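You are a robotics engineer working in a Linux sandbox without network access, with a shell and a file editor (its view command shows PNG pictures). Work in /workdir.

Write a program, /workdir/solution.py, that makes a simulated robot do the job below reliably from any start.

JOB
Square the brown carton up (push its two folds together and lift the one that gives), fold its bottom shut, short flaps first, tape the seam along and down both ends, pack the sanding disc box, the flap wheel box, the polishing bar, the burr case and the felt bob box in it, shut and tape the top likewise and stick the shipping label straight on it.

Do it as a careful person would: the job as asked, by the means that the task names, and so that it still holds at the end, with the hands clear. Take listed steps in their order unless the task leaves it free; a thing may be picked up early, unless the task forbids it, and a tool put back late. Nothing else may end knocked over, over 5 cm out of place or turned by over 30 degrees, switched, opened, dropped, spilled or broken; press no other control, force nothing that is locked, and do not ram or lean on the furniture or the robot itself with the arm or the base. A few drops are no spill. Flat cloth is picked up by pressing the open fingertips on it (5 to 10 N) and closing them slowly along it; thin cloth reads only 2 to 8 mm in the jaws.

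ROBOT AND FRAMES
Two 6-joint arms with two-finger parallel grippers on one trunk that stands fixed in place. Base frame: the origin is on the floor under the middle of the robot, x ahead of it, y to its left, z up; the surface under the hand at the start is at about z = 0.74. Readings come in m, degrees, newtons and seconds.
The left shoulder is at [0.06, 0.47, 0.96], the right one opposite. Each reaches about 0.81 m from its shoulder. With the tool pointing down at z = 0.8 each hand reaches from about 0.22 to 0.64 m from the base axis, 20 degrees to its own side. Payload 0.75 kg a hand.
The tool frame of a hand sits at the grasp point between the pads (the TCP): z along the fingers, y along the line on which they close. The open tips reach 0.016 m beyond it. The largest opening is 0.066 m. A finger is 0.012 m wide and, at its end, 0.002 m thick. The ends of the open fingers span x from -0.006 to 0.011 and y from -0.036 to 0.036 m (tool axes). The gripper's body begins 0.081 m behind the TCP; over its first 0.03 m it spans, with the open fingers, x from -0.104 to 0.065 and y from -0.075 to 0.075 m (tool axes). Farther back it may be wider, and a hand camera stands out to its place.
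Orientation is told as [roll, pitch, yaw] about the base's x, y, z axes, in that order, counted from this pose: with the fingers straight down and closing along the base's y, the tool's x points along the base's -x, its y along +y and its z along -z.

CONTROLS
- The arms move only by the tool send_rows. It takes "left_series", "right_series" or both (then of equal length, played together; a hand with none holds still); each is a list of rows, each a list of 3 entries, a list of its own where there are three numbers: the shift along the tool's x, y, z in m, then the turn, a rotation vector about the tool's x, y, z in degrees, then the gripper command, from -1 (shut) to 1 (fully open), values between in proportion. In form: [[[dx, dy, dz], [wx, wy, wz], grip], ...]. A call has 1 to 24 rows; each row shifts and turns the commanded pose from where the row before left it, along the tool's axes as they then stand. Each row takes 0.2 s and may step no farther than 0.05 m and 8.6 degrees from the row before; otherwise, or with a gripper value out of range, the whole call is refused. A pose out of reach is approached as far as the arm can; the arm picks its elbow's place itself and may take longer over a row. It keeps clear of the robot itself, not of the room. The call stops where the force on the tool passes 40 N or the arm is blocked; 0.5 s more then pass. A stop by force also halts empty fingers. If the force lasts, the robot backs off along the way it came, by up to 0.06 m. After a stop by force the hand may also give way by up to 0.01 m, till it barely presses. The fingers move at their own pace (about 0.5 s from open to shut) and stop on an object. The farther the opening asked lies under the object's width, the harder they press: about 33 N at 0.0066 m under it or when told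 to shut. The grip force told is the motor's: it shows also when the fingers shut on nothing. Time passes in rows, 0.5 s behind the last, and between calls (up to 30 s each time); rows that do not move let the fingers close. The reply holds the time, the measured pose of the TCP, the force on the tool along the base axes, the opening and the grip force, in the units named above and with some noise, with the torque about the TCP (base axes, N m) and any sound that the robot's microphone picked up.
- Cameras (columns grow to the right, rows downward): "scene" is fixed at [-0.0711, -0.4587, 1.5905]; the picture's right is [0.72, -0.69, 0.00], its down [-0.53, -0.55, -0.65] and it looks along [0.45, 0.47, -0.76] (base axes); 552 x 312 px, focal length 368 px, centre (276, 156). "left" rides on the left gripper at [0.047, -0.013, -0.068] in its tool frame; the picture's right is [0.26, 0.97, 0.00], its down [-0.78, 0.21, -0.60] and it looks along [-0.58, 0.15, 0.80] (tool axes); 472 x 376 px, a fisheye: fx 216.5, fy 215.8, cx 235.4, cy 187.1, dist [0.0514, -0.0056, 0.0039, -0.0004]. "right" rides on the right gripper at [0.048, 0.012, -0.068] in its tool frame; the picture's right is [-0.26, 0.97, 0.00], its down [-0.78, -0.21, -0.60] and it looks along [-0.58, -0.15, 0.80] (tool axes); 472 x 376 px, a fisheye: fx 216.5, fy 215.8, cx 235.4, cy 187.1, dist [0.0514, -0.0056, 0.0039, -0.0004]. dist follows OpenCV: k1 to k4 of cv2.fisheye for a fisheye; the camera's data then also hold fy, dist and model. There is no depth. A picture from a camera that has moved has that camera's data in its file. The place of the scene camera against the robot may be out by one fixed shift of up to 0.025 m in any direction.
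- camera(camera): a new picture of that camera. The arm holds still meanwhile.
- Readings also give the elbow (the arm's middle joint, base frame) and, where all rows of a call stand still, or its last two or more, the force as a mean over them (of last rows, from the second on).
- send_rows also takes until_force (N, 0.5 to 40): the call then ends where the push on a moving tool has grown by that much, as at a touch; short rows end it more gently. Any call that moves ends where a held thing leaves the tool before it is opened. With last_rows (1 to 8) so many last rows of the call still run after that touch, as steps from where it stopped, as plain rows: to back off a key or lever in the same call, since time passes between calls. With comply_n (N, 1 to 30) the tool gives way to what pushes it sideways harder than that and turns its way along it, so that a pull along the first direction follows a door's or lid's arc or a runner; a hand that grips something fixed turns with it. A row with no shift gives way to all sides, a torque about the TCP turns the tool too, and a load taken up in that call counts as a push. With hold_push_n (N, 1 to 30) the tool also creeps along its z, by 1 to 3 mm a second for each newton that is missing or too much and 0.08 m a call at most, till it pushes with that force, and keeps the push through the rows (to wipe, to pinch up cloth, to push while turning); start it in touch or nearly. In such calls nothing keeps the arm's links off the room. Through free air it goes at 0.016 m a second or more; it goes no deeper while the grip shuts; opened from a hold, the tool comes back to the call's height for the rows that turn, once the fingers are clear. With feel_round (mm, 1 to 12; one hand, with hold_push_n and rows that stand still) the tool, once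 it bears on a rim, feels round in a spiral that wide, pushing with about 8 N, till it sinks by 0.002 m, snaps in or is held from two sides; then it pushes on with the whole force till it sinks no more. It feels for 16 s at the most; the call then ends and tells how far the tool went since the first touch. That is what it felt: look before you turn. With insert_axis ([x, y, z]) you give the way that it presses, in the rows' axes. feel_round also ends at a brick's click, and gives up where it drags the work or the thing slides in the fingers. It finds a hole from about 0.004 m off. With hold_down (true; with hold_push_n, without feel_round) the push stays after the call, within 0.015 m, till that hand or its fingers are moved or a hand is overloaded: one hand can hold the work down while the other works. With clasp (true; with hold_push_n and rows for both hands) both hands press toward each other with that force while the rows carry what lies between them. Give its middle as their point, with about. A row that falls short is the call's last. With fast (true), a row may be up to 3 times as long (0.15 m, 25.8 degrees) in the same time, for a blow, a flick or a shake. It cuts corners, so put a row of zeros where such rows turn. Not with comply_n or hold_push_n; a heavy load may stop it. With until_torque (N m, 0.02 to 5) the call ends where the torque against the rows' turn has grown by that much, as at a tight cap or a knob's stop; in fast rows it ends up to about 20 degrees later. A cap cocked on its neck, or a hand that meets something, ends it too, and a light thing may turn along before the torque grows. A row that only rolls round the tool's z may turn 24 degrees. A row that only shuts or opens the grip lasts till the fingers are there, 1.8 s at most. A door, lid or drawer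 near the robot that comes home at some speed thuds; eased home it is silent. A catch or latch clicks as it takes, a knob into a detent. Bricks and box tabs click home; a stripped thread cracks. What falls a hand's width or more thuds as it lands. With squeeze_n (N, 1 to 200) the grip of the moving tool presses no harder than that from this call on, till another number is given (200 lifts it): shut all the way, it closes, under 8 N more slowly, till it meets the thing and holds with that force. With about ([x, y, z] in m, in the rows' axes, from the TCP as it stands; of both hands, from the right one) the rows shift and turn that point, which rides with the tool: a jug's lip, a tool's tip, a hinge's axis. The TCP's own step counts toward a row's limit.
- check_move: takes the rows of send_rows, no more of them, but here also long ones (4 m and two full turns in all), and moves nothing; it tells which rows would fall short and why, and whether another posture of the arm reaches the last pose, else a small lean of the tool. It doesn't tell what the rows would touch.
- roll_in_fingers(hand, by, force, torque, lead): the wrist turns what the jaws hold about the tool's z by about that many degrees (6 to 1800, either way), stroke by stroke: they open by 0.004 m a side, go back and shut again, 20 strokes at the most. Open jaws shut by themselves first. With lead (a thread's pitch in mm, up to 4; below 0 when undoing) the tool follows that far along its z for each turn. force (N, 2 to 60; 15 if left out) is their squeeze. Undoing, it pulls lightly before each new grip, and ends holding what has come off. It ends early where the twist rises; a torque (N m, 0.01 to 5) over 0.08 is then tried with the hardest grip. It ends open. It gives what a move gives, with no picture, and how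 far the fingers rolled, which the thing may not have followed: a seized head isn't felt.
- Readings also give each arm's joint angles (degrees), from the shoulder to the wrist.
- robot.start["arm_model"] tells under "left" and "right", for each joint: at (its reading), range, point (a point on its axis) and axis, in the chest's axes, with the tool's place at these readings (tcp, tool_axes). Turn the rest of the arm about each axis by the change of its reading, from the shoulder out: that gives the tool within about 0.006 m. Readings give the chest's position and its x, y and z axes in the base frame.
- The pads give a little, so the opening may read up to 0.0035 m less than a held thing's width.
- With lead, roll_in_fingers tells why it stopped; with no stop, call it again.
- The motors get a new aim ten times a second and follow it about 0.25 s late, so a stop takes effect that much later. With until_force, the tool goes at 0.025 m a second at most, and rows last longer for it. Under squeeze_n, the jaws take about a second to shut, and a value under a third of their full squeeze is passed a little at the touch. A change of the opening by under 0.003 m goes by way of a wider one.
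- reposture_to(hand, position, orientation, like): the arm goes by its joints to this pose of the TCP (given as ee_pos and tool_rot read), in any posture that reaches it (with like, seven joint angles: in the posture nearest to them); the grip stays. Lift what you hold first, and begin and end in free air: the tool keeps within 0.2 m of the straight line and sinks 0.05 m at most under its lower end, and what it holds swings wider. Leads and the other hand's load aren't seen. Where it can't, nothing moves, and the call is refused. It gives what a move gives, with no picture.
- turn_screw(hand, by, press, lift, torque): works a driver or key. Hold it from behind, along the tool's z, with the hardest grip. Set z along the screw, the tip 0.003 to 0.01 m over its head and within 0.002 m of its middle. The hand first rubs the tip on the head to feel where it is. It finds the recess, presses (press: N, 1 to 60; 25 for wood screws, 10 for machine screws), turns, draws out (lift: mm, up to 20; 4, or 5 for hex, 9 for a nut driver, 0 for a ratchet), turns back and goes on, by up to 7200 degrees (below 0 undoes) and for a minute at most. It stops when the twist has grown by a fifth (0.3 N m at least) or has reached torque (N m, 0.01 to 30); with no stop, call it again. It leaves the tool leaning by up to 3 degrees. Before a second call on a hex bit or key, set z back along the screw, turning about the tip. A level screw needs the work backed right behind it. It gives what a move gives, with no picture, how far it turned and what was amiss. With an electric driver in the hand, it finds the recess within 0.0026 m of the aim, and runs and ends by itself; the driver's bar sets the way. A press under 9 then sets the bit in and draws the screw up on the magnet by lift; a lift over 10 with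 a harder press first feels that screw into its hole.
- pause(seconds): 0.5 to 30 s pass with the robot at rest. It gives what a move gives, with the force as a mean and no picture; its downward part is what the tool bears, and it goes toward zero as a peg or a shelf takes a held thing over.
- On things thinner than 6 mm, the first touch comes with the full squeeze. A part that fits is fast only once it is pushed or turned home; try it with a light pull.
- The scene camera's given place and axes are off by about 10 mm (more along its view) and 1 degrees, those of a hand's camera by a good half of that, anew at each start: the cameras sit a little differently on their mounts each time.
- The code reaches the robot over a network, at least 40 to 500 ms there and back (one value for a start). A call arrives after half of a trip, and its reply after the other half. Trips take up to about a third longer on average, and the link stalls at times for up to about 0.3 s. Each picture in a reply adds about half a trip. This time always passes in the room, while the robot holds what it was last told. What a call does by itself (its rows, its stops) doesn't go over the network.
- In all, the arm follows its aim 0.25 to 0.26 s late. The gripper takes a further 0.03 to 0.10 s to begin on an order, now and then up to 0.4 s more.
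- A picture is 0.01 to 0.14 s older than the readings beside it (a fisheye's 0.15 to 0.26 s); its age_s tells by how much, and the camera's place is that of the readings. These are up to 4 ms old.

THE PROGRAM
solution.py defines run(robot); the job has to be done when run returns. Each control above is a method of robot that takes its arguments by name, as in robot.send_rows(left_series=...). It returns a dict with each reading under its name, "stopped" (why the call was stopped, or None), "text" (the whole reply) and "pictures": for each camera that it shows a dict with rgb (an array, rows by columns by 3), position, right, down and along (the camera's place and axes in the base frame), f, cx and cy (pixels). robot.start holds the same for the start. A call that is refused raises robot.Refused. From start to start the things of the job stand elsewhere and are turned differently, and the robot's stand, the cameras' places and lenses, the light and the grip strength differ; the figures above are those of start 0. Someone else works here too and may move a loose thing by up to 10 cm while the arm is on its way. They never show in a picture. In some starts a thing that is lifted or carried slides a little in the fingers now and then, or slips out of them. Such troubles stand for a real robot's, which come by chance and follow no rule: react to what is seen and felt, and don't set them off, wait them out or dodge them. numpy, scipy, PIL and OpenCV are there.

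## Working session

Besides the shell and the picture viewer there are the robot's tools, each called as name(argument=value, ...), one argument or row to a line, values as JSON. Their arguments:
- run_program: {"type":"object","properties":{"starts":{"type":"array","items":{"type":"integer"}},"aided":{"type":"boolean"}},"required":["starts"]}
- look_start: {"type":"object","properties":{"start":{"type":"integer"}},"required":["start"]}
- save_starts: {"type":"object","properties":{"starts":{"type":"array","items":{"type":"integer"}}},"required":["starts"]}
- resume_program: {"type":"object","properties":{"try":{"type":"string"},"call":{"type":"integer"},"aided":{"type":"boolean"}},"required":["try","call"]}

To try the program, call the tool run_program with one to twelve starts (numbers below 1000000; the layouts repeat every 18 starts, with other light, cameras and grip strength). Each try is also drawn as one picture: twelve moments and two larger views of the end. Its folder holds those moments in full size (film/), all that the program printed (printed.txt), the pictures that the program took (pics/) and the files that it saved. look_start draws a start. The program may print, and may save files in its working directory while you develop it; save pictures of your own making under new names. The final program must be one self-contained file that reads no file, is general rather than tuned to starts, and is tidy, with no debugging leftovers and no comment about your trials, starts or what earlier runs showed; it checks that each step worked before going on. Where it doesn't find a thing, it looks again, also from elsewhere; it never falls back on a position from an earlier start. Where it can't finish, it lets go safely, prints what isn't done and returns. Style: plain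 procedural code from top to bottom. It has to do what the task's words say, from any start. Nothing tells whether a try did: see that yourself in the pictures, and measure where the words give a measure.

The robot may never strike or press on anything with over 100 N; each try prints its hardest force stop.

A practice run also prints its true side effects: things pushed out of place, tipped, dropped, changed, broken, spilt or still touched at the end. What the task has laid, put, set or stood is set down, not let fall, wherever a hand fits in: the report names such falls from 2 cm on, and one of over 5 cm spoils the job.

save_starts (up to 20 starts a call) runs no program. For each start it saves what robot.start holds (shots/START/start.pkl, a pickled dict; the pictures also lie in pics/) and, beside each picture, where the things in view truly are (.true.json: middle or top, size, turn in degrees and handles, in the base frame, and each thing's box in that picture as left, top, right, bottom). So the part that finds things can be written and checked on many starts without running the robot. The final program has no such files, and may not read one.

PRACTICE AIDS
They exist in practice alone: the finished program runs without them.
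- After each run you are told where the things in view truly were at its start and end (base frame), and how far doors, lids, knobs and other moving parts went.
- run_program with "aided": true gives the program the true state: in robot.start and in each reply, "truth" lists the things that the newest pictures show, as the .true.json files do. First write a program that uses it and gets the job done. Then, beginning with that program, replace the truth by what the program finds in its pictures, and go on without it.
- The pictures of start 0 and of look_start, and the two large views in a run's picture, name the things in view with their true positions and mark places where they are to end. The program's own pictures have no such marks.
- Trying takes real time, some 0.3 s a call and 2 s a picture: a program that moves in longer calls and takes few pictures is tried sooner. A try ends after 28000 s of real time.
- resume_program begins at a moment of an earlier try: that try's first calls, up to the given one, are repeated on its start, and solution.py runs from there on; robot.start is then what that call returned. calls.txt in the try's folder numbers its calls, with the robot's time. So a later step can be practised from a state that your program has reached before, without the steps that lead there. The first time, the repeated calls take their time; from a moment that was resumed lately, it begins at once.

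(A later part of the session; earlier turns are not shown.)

```bash
cd /workdir; ls; ls src dev
```

```text
b.py
c.sh
crop.py
dev
dry.py
last.sh
mont.py
o.sh
pics
runs
shots
solution.py
src
start0
view
dev:
a1.py
a10.py
a2.py
a3.py
a4.py
a5.py
a6.py
a7.py
a8.py
a9.py
cal.pkl
cal13.pkl
ds.py
e1.py
e10.py
e11.py
e12.py
e13.py
e14.py
e15.py
e16.py
e17.py
e18.py
e19.py
e2.py
e20.py
e21.py
e3.py
e4.py
e5.py
e6.py
e7.py
e8.py
e9.py
lib0.py
lib1.py
lib2.py
map.py
mock0.py
plot.py
s1.py
t1.py
t2.py
t3.py
t4.py
t5.py
t6.py
t7.py
vis0.py

src:
a_motion.py
b_vision.py
x_data.py
```

```bash
cd /workdir; cat src/a_motion.py
```

```text
"""Makes up a flat carton, packs five things in it, tapes it shut and labels it.

Lengths are in metres and angles in degrees. A pose is a 4 x 4 matrix. The carton's own frame lies at its
middle: x along the seam, y across it, z out through the top.
"""
import math
from types import SimpleNamespace

import cv2
import numpy as np
from scipy import ndimage
from scipy.optimize import differential_evolution

S = SimpleNamespace()           # all that is known of the robot and the room during one run


class Trouble(Exception):
    """A step did not go as it should."""


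# ---------------------------------------------------------------- geometry

EX, EY, UP = np.eye(3)
ZERO = np.zeros(3)
TABLE = 0.74


def vec(*values):
    return np.array(values, float)


def norm(v):
    return np.sqrt(np.sum(np.square(v), axis=-1))


def unit(v):
    return v / (norm(v)[..., None] + 1e-12)


def cross(a, b):
    return vec(a[1] * b[2] - a[2] * b[1], a[2] * b[0] - a[0] * b[2], a[0] * b[1] - a[1] * b[0])


def sin(angle):
    return np.sin(np.radians(angle))


def cos(angle):
    return np.cos(np.radians(angle))


def atan(y, x):
    return np.degrees(np.arctan2(y, x))


def wrap(angle, period=360):
    return (angle + period / 2) % period - period / 2


def grid(xs, ys, zs):
    return np.array([(x, y, z) for x in xs for y in ys for z in zs], float)


def shifted(*offset):
    T = np.eye(4)
    T[:3, 3] = offset[0] if len(offset) == 1 else offset
    return T


def turned(axis, angle=1.0):
    T = np.eye(4)
    T[:3, :3] = cv2.Rodrigues(np.radians(axis * float(angle)))[0]
    return T


def spin(axis, angles):
    """Rotation matrices about the x, y or z axis (0, 1, 2) for an array of angles."""
    R = np.zeros(np.shape(angles) + (3, 3))
    i, j = (axis + 1) % 3, (axis + 2) % 3
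    c, s = cos(angles), sin(angles)
    R[..., axis, axis], R[..., i, i], R[..., j, j], R[..., j, i], R[..., i, j] = 1, c, c, s, -s
    return R


def placed(x, y, yaw, z=TABLE):
    return shifted(x, y, z) @ turned(UP, yaw)


def inverse(T):
    return np.linalg.inv(T)


def apply(T, points):
    return points @ T[:3, :3].T + T[:3, 3]


def rotation_of(T):
    return np.degrees(cv2.Rodrigues(T[:3, :3])[0].ravel())


def yaw_of(T):
    return atan(T[1, 0], T[0, 0])


def between(A, B, shares):
    """Poses at these shares of the straight way from A to B."""
    turn = rotation_of(inverse(A) @ B)
    return [shifted((B[:3, 3] - A[:3, 3]) * t) @ A @ turned(turn, t) for t in shares]


def strides(poses, step, turn):
    """The number of steps that each leg of a run of poses needs."""
    A, B = np.asarray(poses[:-1]), np.asarray(poses[1:])
    angle = np.degrees(np.arccos(np.clip(((A * B)[:, :3, :3].sum((1, 2)) - 1) / 2, -1, 1)))
    return np.maximum(norm((B - A)[:, :3, 3]) / step, angle / turn)


# ---------------------------------------------------------------- the arms

HANDS = ('left', 'right')
OTHER = {'left': 'right', 'right': 'left'}
SIDE = {'left': -1, 'right': 1}
SHOULDER = {'left': vec(0.06, 0.47, 0.96), 'right': vec(0.06, -0.47, 0.96)}
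JOINT_SIGN = {'left': vec(-1, 1, 1, -1, 1, -1), 'right': np.ones(6)}
UPPER_ARM, FOREARM, HAND_LENGTH, ELBOW_KINK = 0.3059, 0.3, 0.1997, 11.23
LOWEST = vec(-120, -75, 22, -168, 14, -168)
HIGHEST = vec(120, 66, 165, 168, 120, 168)
STIFFNESS = vec(160, 140, 180, 45, 100, 15)     # N m per radian that a joint lies off its aim
OPEN = 0.066
TIP = 0.016


def links(Q, base):
    """Elbow, wrist and tool axes for joint angles Q."""
    waist = spin(2, Q[..., 0])
    fore = waist @ spin(1, Q[..., 1] + Q[..., 2])
    elbow = base + UPPER_ARM * (waist @ spin(1, Q[..., 1] + ELBOW_KINK))[..., 2]
    return elbow, elbow + FOREARM * fore[..., 2], fore @ spin(2, Q[..., 3]) @ spin(1, Q[..., 4]) @ spin(2, Q[..., 5])


def tool_pose(Q, base):
    _, wrist, R = links(Q, base)
    T = np.zeros(Q.shape[:-1] + (4, 4))
    T[..., :3, :3], T[..., :3, 3], T[..., 3, 3] = R, wrist + HAND_LENGTH * R[..., 2], 1
    return T


def joints_for(hand, T):
    """Joint angles for tool poses. Out of reach, the elbow angle falls below its range."""
    T = np.asarray(T)
    wrist = T[..., :3, 3] - HAND_LENGTH * T[..., :3, 2] - S.base[hand]
    reach = norm(wrist)
    bend = np.degrees(np.arccos(np.clip((reach ** 2 - UPPER_ARM ** 2 - FOREARM ** 2) / (2 * UPPER_ARM * FOREARM), -1, 1)))
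    waist = atan(wrist[..., 1], wrist[..., 0])
    lift = atan(norm(wrist[..., :2]), wrist[..., 2]) - atan(FOREARM * sin(bend), UPPER_ARM + FOREARM * cos(bend))
    M = np.swapaxes(spin(2, waist) @ spin(1, lift + bend), -1, -2) @ T[..., :3, :3]
    short = 1000 * np.maximum(0, reach - UPPER_ARM - FOREARM)
    return np.stack([waist, lift - ELBOW_KINK, bend + ELBOW_KINK - short, atan(M[..., 1, 2], M[..., 0, 2]),
                     atan(norm(M[..., :2, 2]), M[..., 2, 2]), atan(M[..., 2, 1], -M[..., 2, 0])], -1)


def joint_axes(q):
    """The six axes and a point on each, with the shoulder as origin."""
    elbow, wrist, R = links(q, ZERO)
    across = vec(-sin(q[0]), cos(q[0]), 0)
    axes = [UP, across, across, unit(wrist - elbow), R @ vec(sin(q[5]), cos(q[5]), 0), R[:, 2]]
    return np.array(axes), np.array([ZERO, ZERO, elbow, wrist, wrist, wrist])


def jacobian(q, point):
    """Row i: how a point given in the tool's frame moves per radian of joint i."""
    axes, origins = joint_axes(q)
    return np.cross(axes, apply(tool_pose(q, ZERO), point) - origins)


def own_weight(q):
    """The torques with which the joints bear the arm."""
    axes, origins = joint_axes(q)
    masses = [(origins[2] / 2, 8, 2), ((origins[2] + origins[3]) / 2, 7, 3), (origins[3] + 0.08 * axes[5], 8, 5)]
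    return sum(np.cross(axes, at - origins)[:, 2] * weight * (np.arange(6) < n) for at, weight, n in masses)


def misreading(errors, q):
    """True joint angles less their readings."""
    return errors[:6]


def readings(hand):
    return np.delete(S.last[hand + '_joint angles'], 2) * JOINT_SIGN[hand]


def measured_joints(hand):
    q = readings(hand)
    return q + misreading(S.errors[hand], q)


def measured(hand):
    return tool_pose(measured_joints(hand), S.base[hand])


def meant(hand):
    return tool_pose(S.q[hand], S.base[hand])


def trailing(hand, q):
    """How far the joints stay behind their aims, from friction and the arm's weight."""
    elbow, wrist, R = links(q, ZERO)
    outward = vec(cos(q[0]), sin(q[0]), 0)
    reach = (wrist + 0.1 * R[:, 2]) @ outward
    fore = reach - elbow @ outward
    friction = vec(0.18, 0.37 + 1.7 * reach, 0.32 + 0.5 * fore, 0.12, 0.2, 0.08)
    return S.way[hand] * friction + vec(0, 0.67 - 2.3 * reach, 0.26 - 1.4 * fore, 0, 0, 0) + S.bias[hand]


def aim_for(hand, q, push):
    """The joint aims that hold the arm at q while it bears its load and pushes with that force."""
    torque = jacobian(q, S.contact[hand]) @ push + jacobian(q, S.load[hand][:3]) @ UP * S.load[hand][3]
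    return q - misreading(S.errors[hand], q) + trailing(hand, q) + np.degrees(torque / STIFFNESS)


def take_readings_as_aims():
    for hand in HANDS:
        S.aim[hand], S.q[hand] = readings(hand), measured_joints(hand)
        S.way[hand], S.bias[hand], S.push[hand] = np.zeros(6), np.zeros(6), ZERO


def play(paths, push=None, **options):
    """Runs joint paths of equal length. The hands' pushes change evenly along them to the given forces."""
    before = dict(S.push)
    S.push.update(push or {})
    aims = {hand: [S.aim[hand]] for hand in paths}
    count = len(next(iter(paths.values())))
    for k in range(count):
        goal = {}
        for hand, path in paths.items():
            S.way[hand] = np.clip(S.way[hand] + (path[k] - S.q[hand]) / 0.15, -1, 1)
            S.q[hand] = path[k]
            goal[hand] = aim_for(hand, path[k], before[hand] + (S.push[hand] - before[hand]) * (k + 1) / count)
        legs = [strides(tool_pose(np.array([aims[hand][-1], goal[hand]]), ZERO), 0.048, 8.3)[0] for hand in paths]
        for hand in paths:
            aims[hand] += list(np.linspace(aims[hand][-1], goal[hand], int(max(legs)) + 2)[1:])
    for first in range(0, len(next(iter(aims.values()))) - 1, 24):
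        series = {}
        for hand in paths:
            part = np.array(aims[hand][first:first + 25])
            poses = tool_pose(part, ZERO)
            grip = 2 * S.opening[hand] / OPEN - 1
            series[hand + '_series'] = [[D[:3, 3].tolist(), rotation_of(D).tolist(), grip]
                                        for D in inverse(poses[:-1]) @ poses[1:]]
            S.aim[hand] = part[-1]
        S.last = S.robot.send_rows(**series, **options)
        S.heard += str(S.last.get('heard') or '')
        if S.last['stopped'] or 'out of reach' in S.last['text']:
            take_readings_as_aims()
            raise Trouble('an arm was stopped on its way')


def in_step(ways, step, turn=7.5):
    """Joint paths for hands that pass through their lists of poses together."""
    legs = np.max([strides(way, step, turn) for way in ways.values()], axis=0).astype(int) + 1
    return {hand: joints_for(hand, [T for A, B, n in zip(way, way[1:], legs) for T in between(A, B, np.arange(1, n + 1) / n)])
            for hand, way in ways.items()}


def move(goals, step=0.03, push=None, **options):
    """Takes hands straight to a pose each, or through a list of poses each."""
    paths = in_step({hand: [meant(hand), *np.reshape(goal, (-1, 4, 4))] for hand, goal in goals.items()}, step)
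    for hand, path in paths.items():
        jump = np.abs(np.diff(path, axis=0, prepend=[S.q[hand]])).max()
        if jump > 60 or (path < LOWEST - 9).any() or (path > HIGHEST + 4).any():
            raise Trouble('the %s arm cannot go straight to where it is needed' % hand)
    play(paths, push, **options)


def stay(hands, rows=1, push=None, **options):
    play({hand: [S.q[hand]] * rows for hand in hands}, push, **options)


def set_jaws(hand, opening, **options):
    S.opening[hand] = opening
    stay([hand], 3, **options)


def wait(seconds):
    S.last = S.robot.pause(seconds=seconds)


def learn_lag(hands):
    """In free air: takes what the joints still lack into their later aims."""
    for hand in hands:
        S.bias[hand] = S.bias[hand] + 0.7 * np.clip(S.q[hand] - measured_joints(hand), -1, 1)


# ---------------------------------------------------------------- keeping clear

HAND_BODY = np.vstack([grid([-35, 15], [-75, -38, 0, 38, 75], [-77, -105]), grid([-104, -70], [-21, 21], [-83, -128]),
                       grid([60], [-28, 28], [-68, -90])]) / 1000
ARM_RADIUS = 0.04
ROBOT_PARTS = [(shifted(0, 0, 0.6), vec(0.195, 0.7, 0.243)),
               (shifted(0.05, 0.47, 0.9), vec(0.09, 0.08, 0.1)), (shifted(0.05, -0.47, 0.9), vec(0.09, 0.08, 0.1))]


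def hand_points(opening):
    a = opening * 500
    fingers = [grid(xs, [-a - y, a + y], [z]) for xs, y, z in (([-4, 8], 2, 16), ([-12, 12], 10, -4),
                                                               ([-20, 17], 17, -25), ([-32, 27], 29, -55))]
    return np.vstack([np.vstack(fingers) / 1000, HAND_BODY])


def body(hand, Q, points):
    """Points on the hand (given in the tool's frame) and balls along the arm, with their radii."""
    elbow, wrist, R = links(np.atleast_2d(Q), S.base[hand])
    tool = np.vstack([points, grid([0], [0], [-0.135, -0.165])]) + HAND_LENGTH * UP
    centres = np.concatenate([wrist[:, None] + tool @ R.transpose(0, 2, 1), np.linspace(wrist, elbow, 7, axis=1)], axis=1)
    return centres, np.r_[np.zeros(len(points)), np.full(9, ARM_RADIUS)]


def gaps(centres, radii, blocks):
    """For each set of balls and each block (pose, half sizes): the gap between them."""
    out = []
    for T, half in blocks:
        d = np.abs((centres - T[:3, 3]) @ T[:3, :3]) - half
        out.append((norm(np.maximum(d, 0)) + np.minimum(d.max(-1), 0) - radii).min(-1))
    return np.stack(out, -1)


def gap_between(left, right):
    (a, ra), (b, rb) = left, right
    squares = (a * a).sum(2)[:, :, None] + (b * b).sum(2)[:, None] - 2 * a @ b.transpose(0, 2, 1)
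    return (np.sqrt(np.abs(squares)) - ra[:, None] - rb).min((1, 2)) - 0.012


def blocks_but(*names):
    return ROBOT_PARTS + [block for name, blocks in S.blocks.items() if name not in names for block in blocks]


def outline_of(hand):
    return np.vstack([hand_points(S.opening[hand]), S.carried[hand]])


def way_round(start, goal):
    """Postures of both arms to pass on the way from start to goal, so that they touch nothing."""
    blocks = blocks_but() + [(shifted(0, 0, 0), vec(2, 2, TABLE))]
    points = [outline_of(hand) for hand in HANDS]

    def lack(way):
        Q = np.concatenate([np.linspace(a, b, 4 + int(np.abs((b - a) * WEIGHTS).max() / 2.5)) for a, b in zip(way, way[1:])])
        bodies = [body(hand, Q[:, i], points[i]) for i, hand in enumerate(HANDS)]
        room = np.column_stack([gaps(*bodies[0], blocks), gaps(*bodies[1], blocks), gap_between(*bodies) - 0.015])
        gone = np.r_[0, np.abs(np.diff(Q, axis=0) * WEIGHTS).max((1, 2)).cumsum()][:, None] * 0.001
        return (np.minimum(0.025, np.minimum(room[0] + gone, room[-1] + gone[-1] - gone) - 0.005) - room).max()

    rng = np.random.default_rng(0)
    moving = (start != goal).any(1)[:, None]
    best = lack([start, goal]), [start, goal]
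    for k in range(400):
        if best[0] <= 0:
            break
        if k > 100 and k % 2 and len(best[1]) > 2:
            middle = [q + rng.normal(size=q.shape) * 4 / WEIGHTS * moving for q in best[1][1:-1]]
        else:
            shares = [rng.uniform(0, 1, (2, 1))] if k % 3 else [rng.uniform(0, 0.4, (2, 1)), rng.uniform(0.6, 1, (2, 1))]
            middle = [start + (goal - start) * t + moving * min(1.6, 0.3 + k / 60)
                      * (rng.normal(size=start.shape) * [12, 10, 14, 10, 12, 10] - [0, 20, 0, 0, 0, 0]) for t in shares]
        way = [start] + [np.where(moving, np.clip(q, LOWEST + 8, HIGHEST - 3), q) for q in middle] + [goal]
        best = min(best, (lack(way), way), key=lambda tried: tried[0])
    if best[0] > 0.02:
        raise Trouble('there is no free way for the arms')
    return best[1]


WEIGHTS = vec(1, 1, 0.8, 0.4, 0.4, 0.25)        # roughly how far a degree of each joint moves the hand


def travel(goals):
    """Takes hands through free air to a pose each."""
    start = np.array([S.q[hand] for hand in HANDS])
    goal = np.array([joints_for(hand, goals[hand]) if hand in goals else S.q[hand] for hand in HANDS])
    way, path = way_round(start, goal), []
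    for a, b in zip(way, way[1:]):
        poses = tool_pose(np.linspace(a, b, 11), ZERO)
        count = max(10 * strides(poses[:, 0], 0.044, 7.8).max(), 10 * strides(poses[:, 1], 0.044, 7.8).max(), np.abs(b - a).max() / 12)
        path += list(np.linspace(a, b, int(count) + 2)[1:])
    path = np.array(path + [goal])
    play({hand: path[:, i] for i, hand in enumerate(HANDS) if hand in goals})
    learn_lag(goals)


def begin(robot):
    S.robot, S.last, S.heard = robot, robot.start, ''
    S.base = dict(SHOULDER)
    S.errors = {hand: np.zeros(15) for hand in HANDS}
    S.q, S.aim, S.way, S.bias, S.push, S.mount, S.lens, S.gain = ({} for _ in range(8))
    S.opening = {hand: OPEN for hand in HANDS}
    S.contact = {hand: TIP * UP for hand in HANDS}
    S.load = {hand: np.zeros(4) for hand in HANDS}
    S.carried = {hand: np.zeros((0, 3)) for hand in HANDS}
    S.blocks = {'unseen': [(shifted(0, 0, TABLE), vec(2, 2, 0.09)), (shifted(1, 0, TABLE), vec(0.4, 2, 0.28))]}
    take_readings_as_aims()
```

```bash
cd /workdir; cat src/b_vision.py; cat src/x_data.py
```

```text
# ---------------------------------------------------------------- seeing

DARK, BENCH, GREY, WHITE, CARD, ORANGE, YELLOW, RED, GREEN, BLUE = range(10)
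CORNERS = grid([-1, 1], [-1, 1], [-1, 1])
EDGES = np.array([(a, b) for a in CORNERS for b in CORNERS if (b >= a).all() and (b - a).sum() == 2])


def tints(rgb):
    """How much warmer and how much greener than grey the pixels are."""
    r, g, b = np.moveaxis(np.log(rgb + 6), -1, 0)
    return r - b, g - (r + b) / 2


def camera_pose(picture):
    u, _, vt = np.linalg.svd(np.column_stack([picture['right'], picture['down'], picture['along']]))
    T = shifted(picture['position'])
    T[:3, :3] = u @ vt
    return T


def bent(angle, lens):
    return angle * np.polyval(np.r_[lens['dist'][::-1], 1], angle ** 2)


def set_up_camera(hand):
    """The camera's mount, and a white balance that gives the blue bench a standard colour."""
    start = S.robot.start
    picture, model = start['pictures'][hand], start['arm_model'][hand]
    tool = shifted(np.add(model['tcp'], start['chest position']))
    tool[:3, :3] = np.transpose(model['tool_axes'])
    mount = inverse(tool) @ camera_pose(picture)
    S.mount[hand] = shifted(mount[:3, 3]) @ turned(rotation_of(mount))
    S.lens[hand] = {key: picture[key] for key in ('f', 'fy', 'cx', 'cy', 'dist')}


def balance(rgb):
    warm, green = tints(rgb)
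    bench = (warm < -0.12) & (warm > -0.55) & (np.abs(green) < 0.07) & (rgb[..., 2] > 60)
    if not bench.any():
        return np.ones(3)
    bench &= np.abs(warm - np.percentile(warm[bench], 30)) < 0.06
    return vec(100, 118, 140) / np.median(rgb[bench], axis=0)


def eye(hand, q, errors):
    """The true pose of a hand's camera at these joint readings."""
    tool = tool_pose(q + misreading(errors, q), SHOULDER[hand] + errors[6:9])
    return tool @ shifted(errors[9:12]) @ S.mount[hand] @ turned(errors[12:15])


def take_view(hand):
    picture = S.robot.camera(camera=hand)['pictures'][hand]
    rgb = cv2.GaussianBlur(picture['rgb'].astype(np.float32), (0, 0), 0.8)
    if hand not in S.gain:
        S.gain[hand] = balance(rgb).astype(np.float32)
    rgb *= S.gain[hand]
    (warm, green), bright = tints(rgb), rgb.max(-1)
    kind = np.select([bright < 28, green < -0.22, (green > 0.33) & (warm > 0.8), green > 0.3, warm < -0.68, warm > 0.85,
                      warm > 0.28, bright < 75, warm < -0.19, rgb.min(-1) > 150],
                     [DARK, RED, YELLOW, GREEN, BLUE, ORANGE, CARD, DARK, BENCH, WHITE], GREY).astype(np.uint8)
    q = joints_for(hand, shifted(S.base[hand] - SHOULDER[hand]) @ camera_pose(picture) @ inverse(S.mount[hand]))
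    return SimpleNamespace(hand=hand, rgb=rgb, kind=kind, q=q, pose=eye(hand, q, S.errors[hand]))


def project(view, points):
    lens = S.lens[view.hand]
    p = (points - view.pose[:3, 3]) @ view.pose[:3, :3]
    aside = norm(p[..., :2]) + 1e-12
    scale = bent(np.minimum(np.arctan2(aside, p[..., 2]), 1.8), lens) / aside
    return p[..., :2] * scale[..., None] * [lens['f'], lens['fy']] + [lens['cx'], lens['cy']]


def rays(view, pixels):
    lens = S.lens[view.hand]
    p = (pixels - vec(lens['cx'], lens['cy'])) / [lens['f'], lens['fy']]
    angles = np.linspace(0, 1.8, 300)
    angle = np.interp(norm(p), bent(angles, lens), angles)[..., None]
    return np.concatenate([unit(p) * np.sin(angle), np.cos(angle)], -1) @ view.pose[:3, :3].T


def on_level(view, pixels, z):
    """Where the rays of these pixels come down to height z."""
    d = rays(view, pixels)
    return view.pose[:3, 3] + d * ((z - view.pose[2, 3]) / np.minimum(d[..., 2:], -1e-3))


def sample(image, pixels, order=0):
    return ndimage.map_coordinates(image, [pixels[..., 1], pixels[..., 0]], order=order)


def depths(blocks, origin, directions):
    """How far each ray runs before it meets one of the blocks."""
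    out = np.full(len(directions), np.inf)
    for T, half in blocks:
        slope = 1 / (T[:3, :3].T @ directions.T + 1e-12)
        middle, span = ((T[:3, 3] - origin) @ T[:3, :3])[:, None] * slope, half[:, None] * np.abs(slope)
        enter, leave = (middle - span).max(0), (middle + span).min(0)
        out = np.where((enter < leave) & (enter > 0), np.minimum(out, enter), out)
    return out


def points_on(blocks, which, local):
    T = np.array([T for T, _ in blocks])[which]
    return np.einsum('nij,nj->ni', T[:, :3, :3], local) + T[:, :3, 3]


def silhouette(blocks, view, pitch):
    """Points on the outline of the blocks as the view sees it: their block, place on it, pixel and outward normal."""
    which, local, ahead = [], [], []
    for k, (_, half) in enumerate(blocks):
        for a, b in EDGES * half:
            count = round(norm(b - a) / pitch)
            which += [k] * count
            local.append(a + (b - a) * (np.arange(count)[:, None] + 0.5) / max(count, 1))
            ahead.append(local[-1] + unit(b - a) * 0.001)
    which, local, origin = np.array(which), np.vstack(local), view.pose[:3, 3]
    points, ahead = points_on(blocks, which, local), points_on(blocks, which, np.vstack(ahead))
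    aside = unit(np.cross(ahead - points, points - origin))
    free = [np.isinf(depths(blocks, origin, points + aside * d - origin)) for d in (1e-5, 0.005, -1e-5, -0.005)]
    side = 1.0 * (free[0] & free[1]) - (free[2] & free[3])
    keep = side != 0
    pixels = project(view, points[keep])
    normals = unit(project(view, ahead[keep]) - pixels)[:, ::-1] * [1, -1]
    outward = project(view, (points + aside * side[:, None] * 0.001)[keep]) - pixels
    return which[keep], local[keep], pixels, normals * np.sign((normals * outward).sum(1))[:, None]


def match_edges(thing, blocks, view, reach):
    """Pairs points of the outline with the nearest place where the thing's colours give way to the background."""
    which, local, pixels, normals = silhouette(blocks, view, thing.pitch)
    offsets = np.arange(-reach - 3, reach + 3.01, 0.25)
    across = pixels[:, None] + normals[:, None] * offsets[:, None]
    kind = sample(view.kind, across)
    inside, outside = np.isin(kind, thing.colours), np.isin(kind, thing.ground)
    rgb = np.stack([sample(view.rgb[..., c], across, 1) for c in range(3)], -1)
    rgb -= thing.shading * rgb.mean(-1, keepdims=True)
    strength = norm(rgb[:, 15:-9] - rgb[:, 9:-15]) * inside[:, 2:-22] * outside[:, 24:]
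    offsets = offsets[12:-12]
    peak = offsets[(strength / (1 + (offsets / (reach + 3)) ** 2)).argmax(1)]
    weights = strength ** 4 * (np.abs(offsets - peak[:, None]) <= 1.5)
    found = strength.max(1) > 5
    offset = (weights @ offsets)[found] / weights.sum(1)[found]
    return SimpleNamespace(view=view, which=which[found], local=local[found], normals=normals[found],
                           pixels=pixels[found] + normals[found] * offset[:, None])


def edge_errors(blocks, matches):
    return np.concatenate([((project(m.view, points_on(blocks, m.which, m.local)) - m.pixels) * m.normals).sum(1) for m in matches])


def improve(errors, x, guess, spread, tolerance):
    """A few steps of robust least squares from x, which is believed to lie within spread of guess."""
    free = np.flatnonzero(spread)
    now = errors(x)
    J = np.column_stack([(errors(x + 0.001 * spread[i] * np.eye(len(x))[i]) - now) / 0.001 for i in free])
    step = np.zeros(len(free))
    for _ in range(6):
        weights = 0.3 / (1 + ((now + J @ step) / tolerance) ** 2) / max(1, tolerance) ** 2
        step = -np.linalg.solve(J.T * weights @ J + np.eye(len(free)), J.T @ (weights * now) + (x - guess)[free] / spread[free])
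    x = x.copy()
    x[free] += step * spread[free]
    return x


def fit_edges(thing, shape, x, guess, spread, views, reaches=(10, 6, 3, 2)):
    """The figures x for which the outline of the blocks shape(x) lies best on the edges in the views."""
    for reach in reaches:
        matches = [match_edges(thing, shape(x), view, reach) for view in views]
        x = improve(lambda y: edge_errors(shape(y), matches), x, guess, spread, reach / 3)
    return x


def evidence(thing, view, centre, radius, count=1200):
    """Rays of a view that pass near centre, each with +1 where it shows the thing and -1 where the background."""
    towards = centre - view.pose[:3, 3]
    step = max(1, int(400 * min(1.0, radius / norm(towards)) / math.sqrt(count)))
    kind = view.kind[::step, ::step]
    votes = 1.0 * np.isin(kind, thing.colours) - np.isin(kind, thing.ground)
    directions = rays(view, np.argwhere(votes)[:, ::-1] * step)
    near = (norm(np.cross(directions, towards)) < radius) & (directions @ towards > 0)
    return view.pose[:3, 3], directions[near], votes[votes != 0][near]


def support(blocks, proofs):
    return sum(votes[np.isfinite(depths(blocks, origin, directions))].sum() for origin, directions, votes in proofs)


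def best_figures(cost, guess, lowest, highest, rounds, seed=0):
    """Searches between the bounds for the figures with the least cost."""
    guess = np.clip(guess, lowest, highest)
    free = highest > lowest

    def full(shares):
        x = guess.copy()
        x[free] = lowest[free] + shares * (highest - lowest)[free]
        return x

    result = differential_evolution(lambda shares: cost(full(shares)), [(0, 1)] * free.sum(), maxiter=rounds, tol=0.002,
                                    popsize=max(3, 24 // free.sum()), x0=(guess - lowest)[free] / (highest - lowest)[free],
                                    mutation=(0.4, 0.9), polish=False, seed=seed)
    return full(result.x), result.fun


def agreement(thing, blocks, views):
    """The share of the outline that the views bear out, of what they show of it, and that length in metres."""
    good = bad = 0
    for view in views:
        _, _, pixels, normals = silhouette(blocks, view, thing.pitch)
        inner, outer = sample(view.kind, pixels - 3 * normals), sample(view.kind, pixels + 3.5 * normals)
        good += (np.isin(inner, thing.colours) & np.isin(outer, thing.ground)).sum()
        bad += (np.isin(inner, thing.ground) | np.isin(outer, thing.colours)).sum()
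    return good / max(1, good + bad), good * thing.pitch


# ---------------------------------------------------------------- the things

def thing(name, colours, ground, size=(0, 0, 0), pitch=0.005, shading=0.85):
    return SimpleNamespace(name=name, colours=colours, ground=ground, size=vec(*size) / 1000, pitch=pitch, shading=shading)


CARTON = thing('carton', [CARD], [BENCH, GREY, WHITE], pitch=0.008)
HALF_LENGTH, HALF_WIDTH, BOARD = 0.11, 0.075, 0.0035
LONG_HINGE, SHORT_HINGE, LONG_FLAP, SHORT_FLAP = 0.0485, 0.044, 0.075, 0.0777
LID = LONG_HINGE + BOARD


def wall_frames(shear):
    """For the walls at +x, -x, +y and -y: a frame on the middle of the inner face, with y pointing out of the carton."""
    end = shifted(HALF_LENGTH, 0, 0) @ turned(UP, -90 - shear)
    side = shifted(HALF_WIDTH * sin(shear), HALF_WIDTH * cos(shear), 0)
    return [end, turned(UP, 180) @ end, side, turned(UP, 180) @ side]


def carton_blocks(pose, shear, upper, lower):
    """Walls and flaps. The flaps' angles count inward from straight, in the order of the walls."""
    blocks = []
    for k, wall in enumerate(wall_frames(shear)):
        half, hinge, length = (HALF_WIDTH, SHORT_HINGE, SHORT_FLAP) if k < 2 else (HALF_LENGTH, LONG_HINGE, LONG_FLAP)
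        blocks.append((pose @ wall @ shifted(0, BOARD / 2, 0), vec(half, BOARD / 2, hinge)))
        for end, angle in ((1, upper[k]), (-1, lower[k])):
            flap = pose @ wall @ shifted(0, 0, end * hinge) @ turned(EX, end * angle) @ shifted(0, BOARD / 2, end * length / 2)
            blocks.append((flap, vec(half - 0.003, BOARD / 2, length / 2)))
    return blocks


def lying(x, y, yaw, shear):
    return placed(x, y, yaw, TABLE + BOARD + HALF_WIDTH * cos(shear)) @ turned(EX, 90)


FLAT = carton_blocks(lying(0, 0, 0, 88), 88, np.zeros(4), np.zeros(4))


def moved(T, blocks):
    return [(T @ pose, half) for pose, half in blocks]


def flat_carton(x):
    return moved(placed(x[0], x[1], x[2], 0), FLAT)


def flat_slab(x):
    return [(placed(x[0], x[1], x[2], TABLE + 0.007), vec(0.185, 0.123, 0.004))]
import pickle
LOG = []
def frame(z, x):
    z = unit(z); x = unit(x - z * (x @ z)); T = np.eye(4); T[:3, :3] = np.column_stack([x, cross(z, x), z]); return T
class Tap:
    def __init__(s, robot): s.r = robot; s.start = robot.start
    def __getattr__(s, name):
        def call(**k):
            r = getattr(s.r, name)(**k)
            d = {a: b for a, b in r.items() if a not in ('pictures', 'text')}
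            d['pictures'] = {c: {a: b for a, b in p.items() if a != 'rgb'} for c, p in r.get('pictures', {}).items()}
            LOG.append((name, {a: {h: np.array(b) for h, b in getattr(S, a).items()} for a in ('q', 'aim', 'way', 'bias')}, d)); return r
        return call
def home(h): return shifted(0.32, -0.45 * SIDE[h], 1.0) @ frame(-UP, -EX)
def main():
    travel({h: home(h) for h in HANDS}); S.robot.camera(camera='scene')
    for h in HANDS: S.robot.camera(camera=h)
    travel({h: shifted(0.36, 0.03 - 0.2 * SIDE[h], 1.0) @ frame(-UP, -EX) for h in HANDS})
    T = {}
    for h in HANDS: T.update({t['name']: t for t in S.robot.camera(camera=h)['truth']})
    c = T.get('brown carton'); 
    centre = vec(*c['centre']) + 0.075 * vec(cos(c['yaw']), sin(c['yaw']), 0) if c else vec(0.4, 0.03, 0.745)
    rng = np.random.default_rng(int(S.last['left_joint angles'][0] * 10 + centre[0] * 1e4))
    for h in HANDS:
        views = []
        while len(views) < 22:
            wide = len(views) % 3 == 0
            q = rng.uniform(LOWEST + 8, HIGHEST - 5); q[0] = rng.uniform(15, 85) * SIDE[h]
            T_ = tool_pose(q, S.base[h]); d = apply(inverse(T_), centre) - vec(0.047, 0.012 * SIDE[h], -0.068)
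            a = atan(-d[0], d[2]); b = atan(d[1], norm(d[[0, 2]])) + 5 * SIDE[h]
            if not (0.22 < norm(d) < 0.42 and 0 < a < (55 if wide else 30) and abs(b) < (12 if a > 30 else 25)): continue
            if wide and T_[2, 2] < -0.55: continue
            if apply(T_, vec(0.047, 0, -0.068))[2] < TABLE + 0.5 * norm(d): continue
            if gaps(*body(h, q, hand_points(OPEN)), blocks_but()).min() < 0.03: continue
            views.append(q)
        travel({OTHER[h]: home(OTHER[h])})
        while views:
            q = views.pop(int(np.argmin([np.abs(v - S.q[h]).max() for v in views])))
            travel({h: tool_pose(q, S.base[h])}); S.robot.camera(camera=h)
def run(robot):
    begin(Tap(robot))
    try: main()
    except Exception:
        import traceback; print(traceback.format_exc()[-600:], S.last['text'][:300])
    pickle.dump(LOG, open('log.pkl', 'wb'))
```

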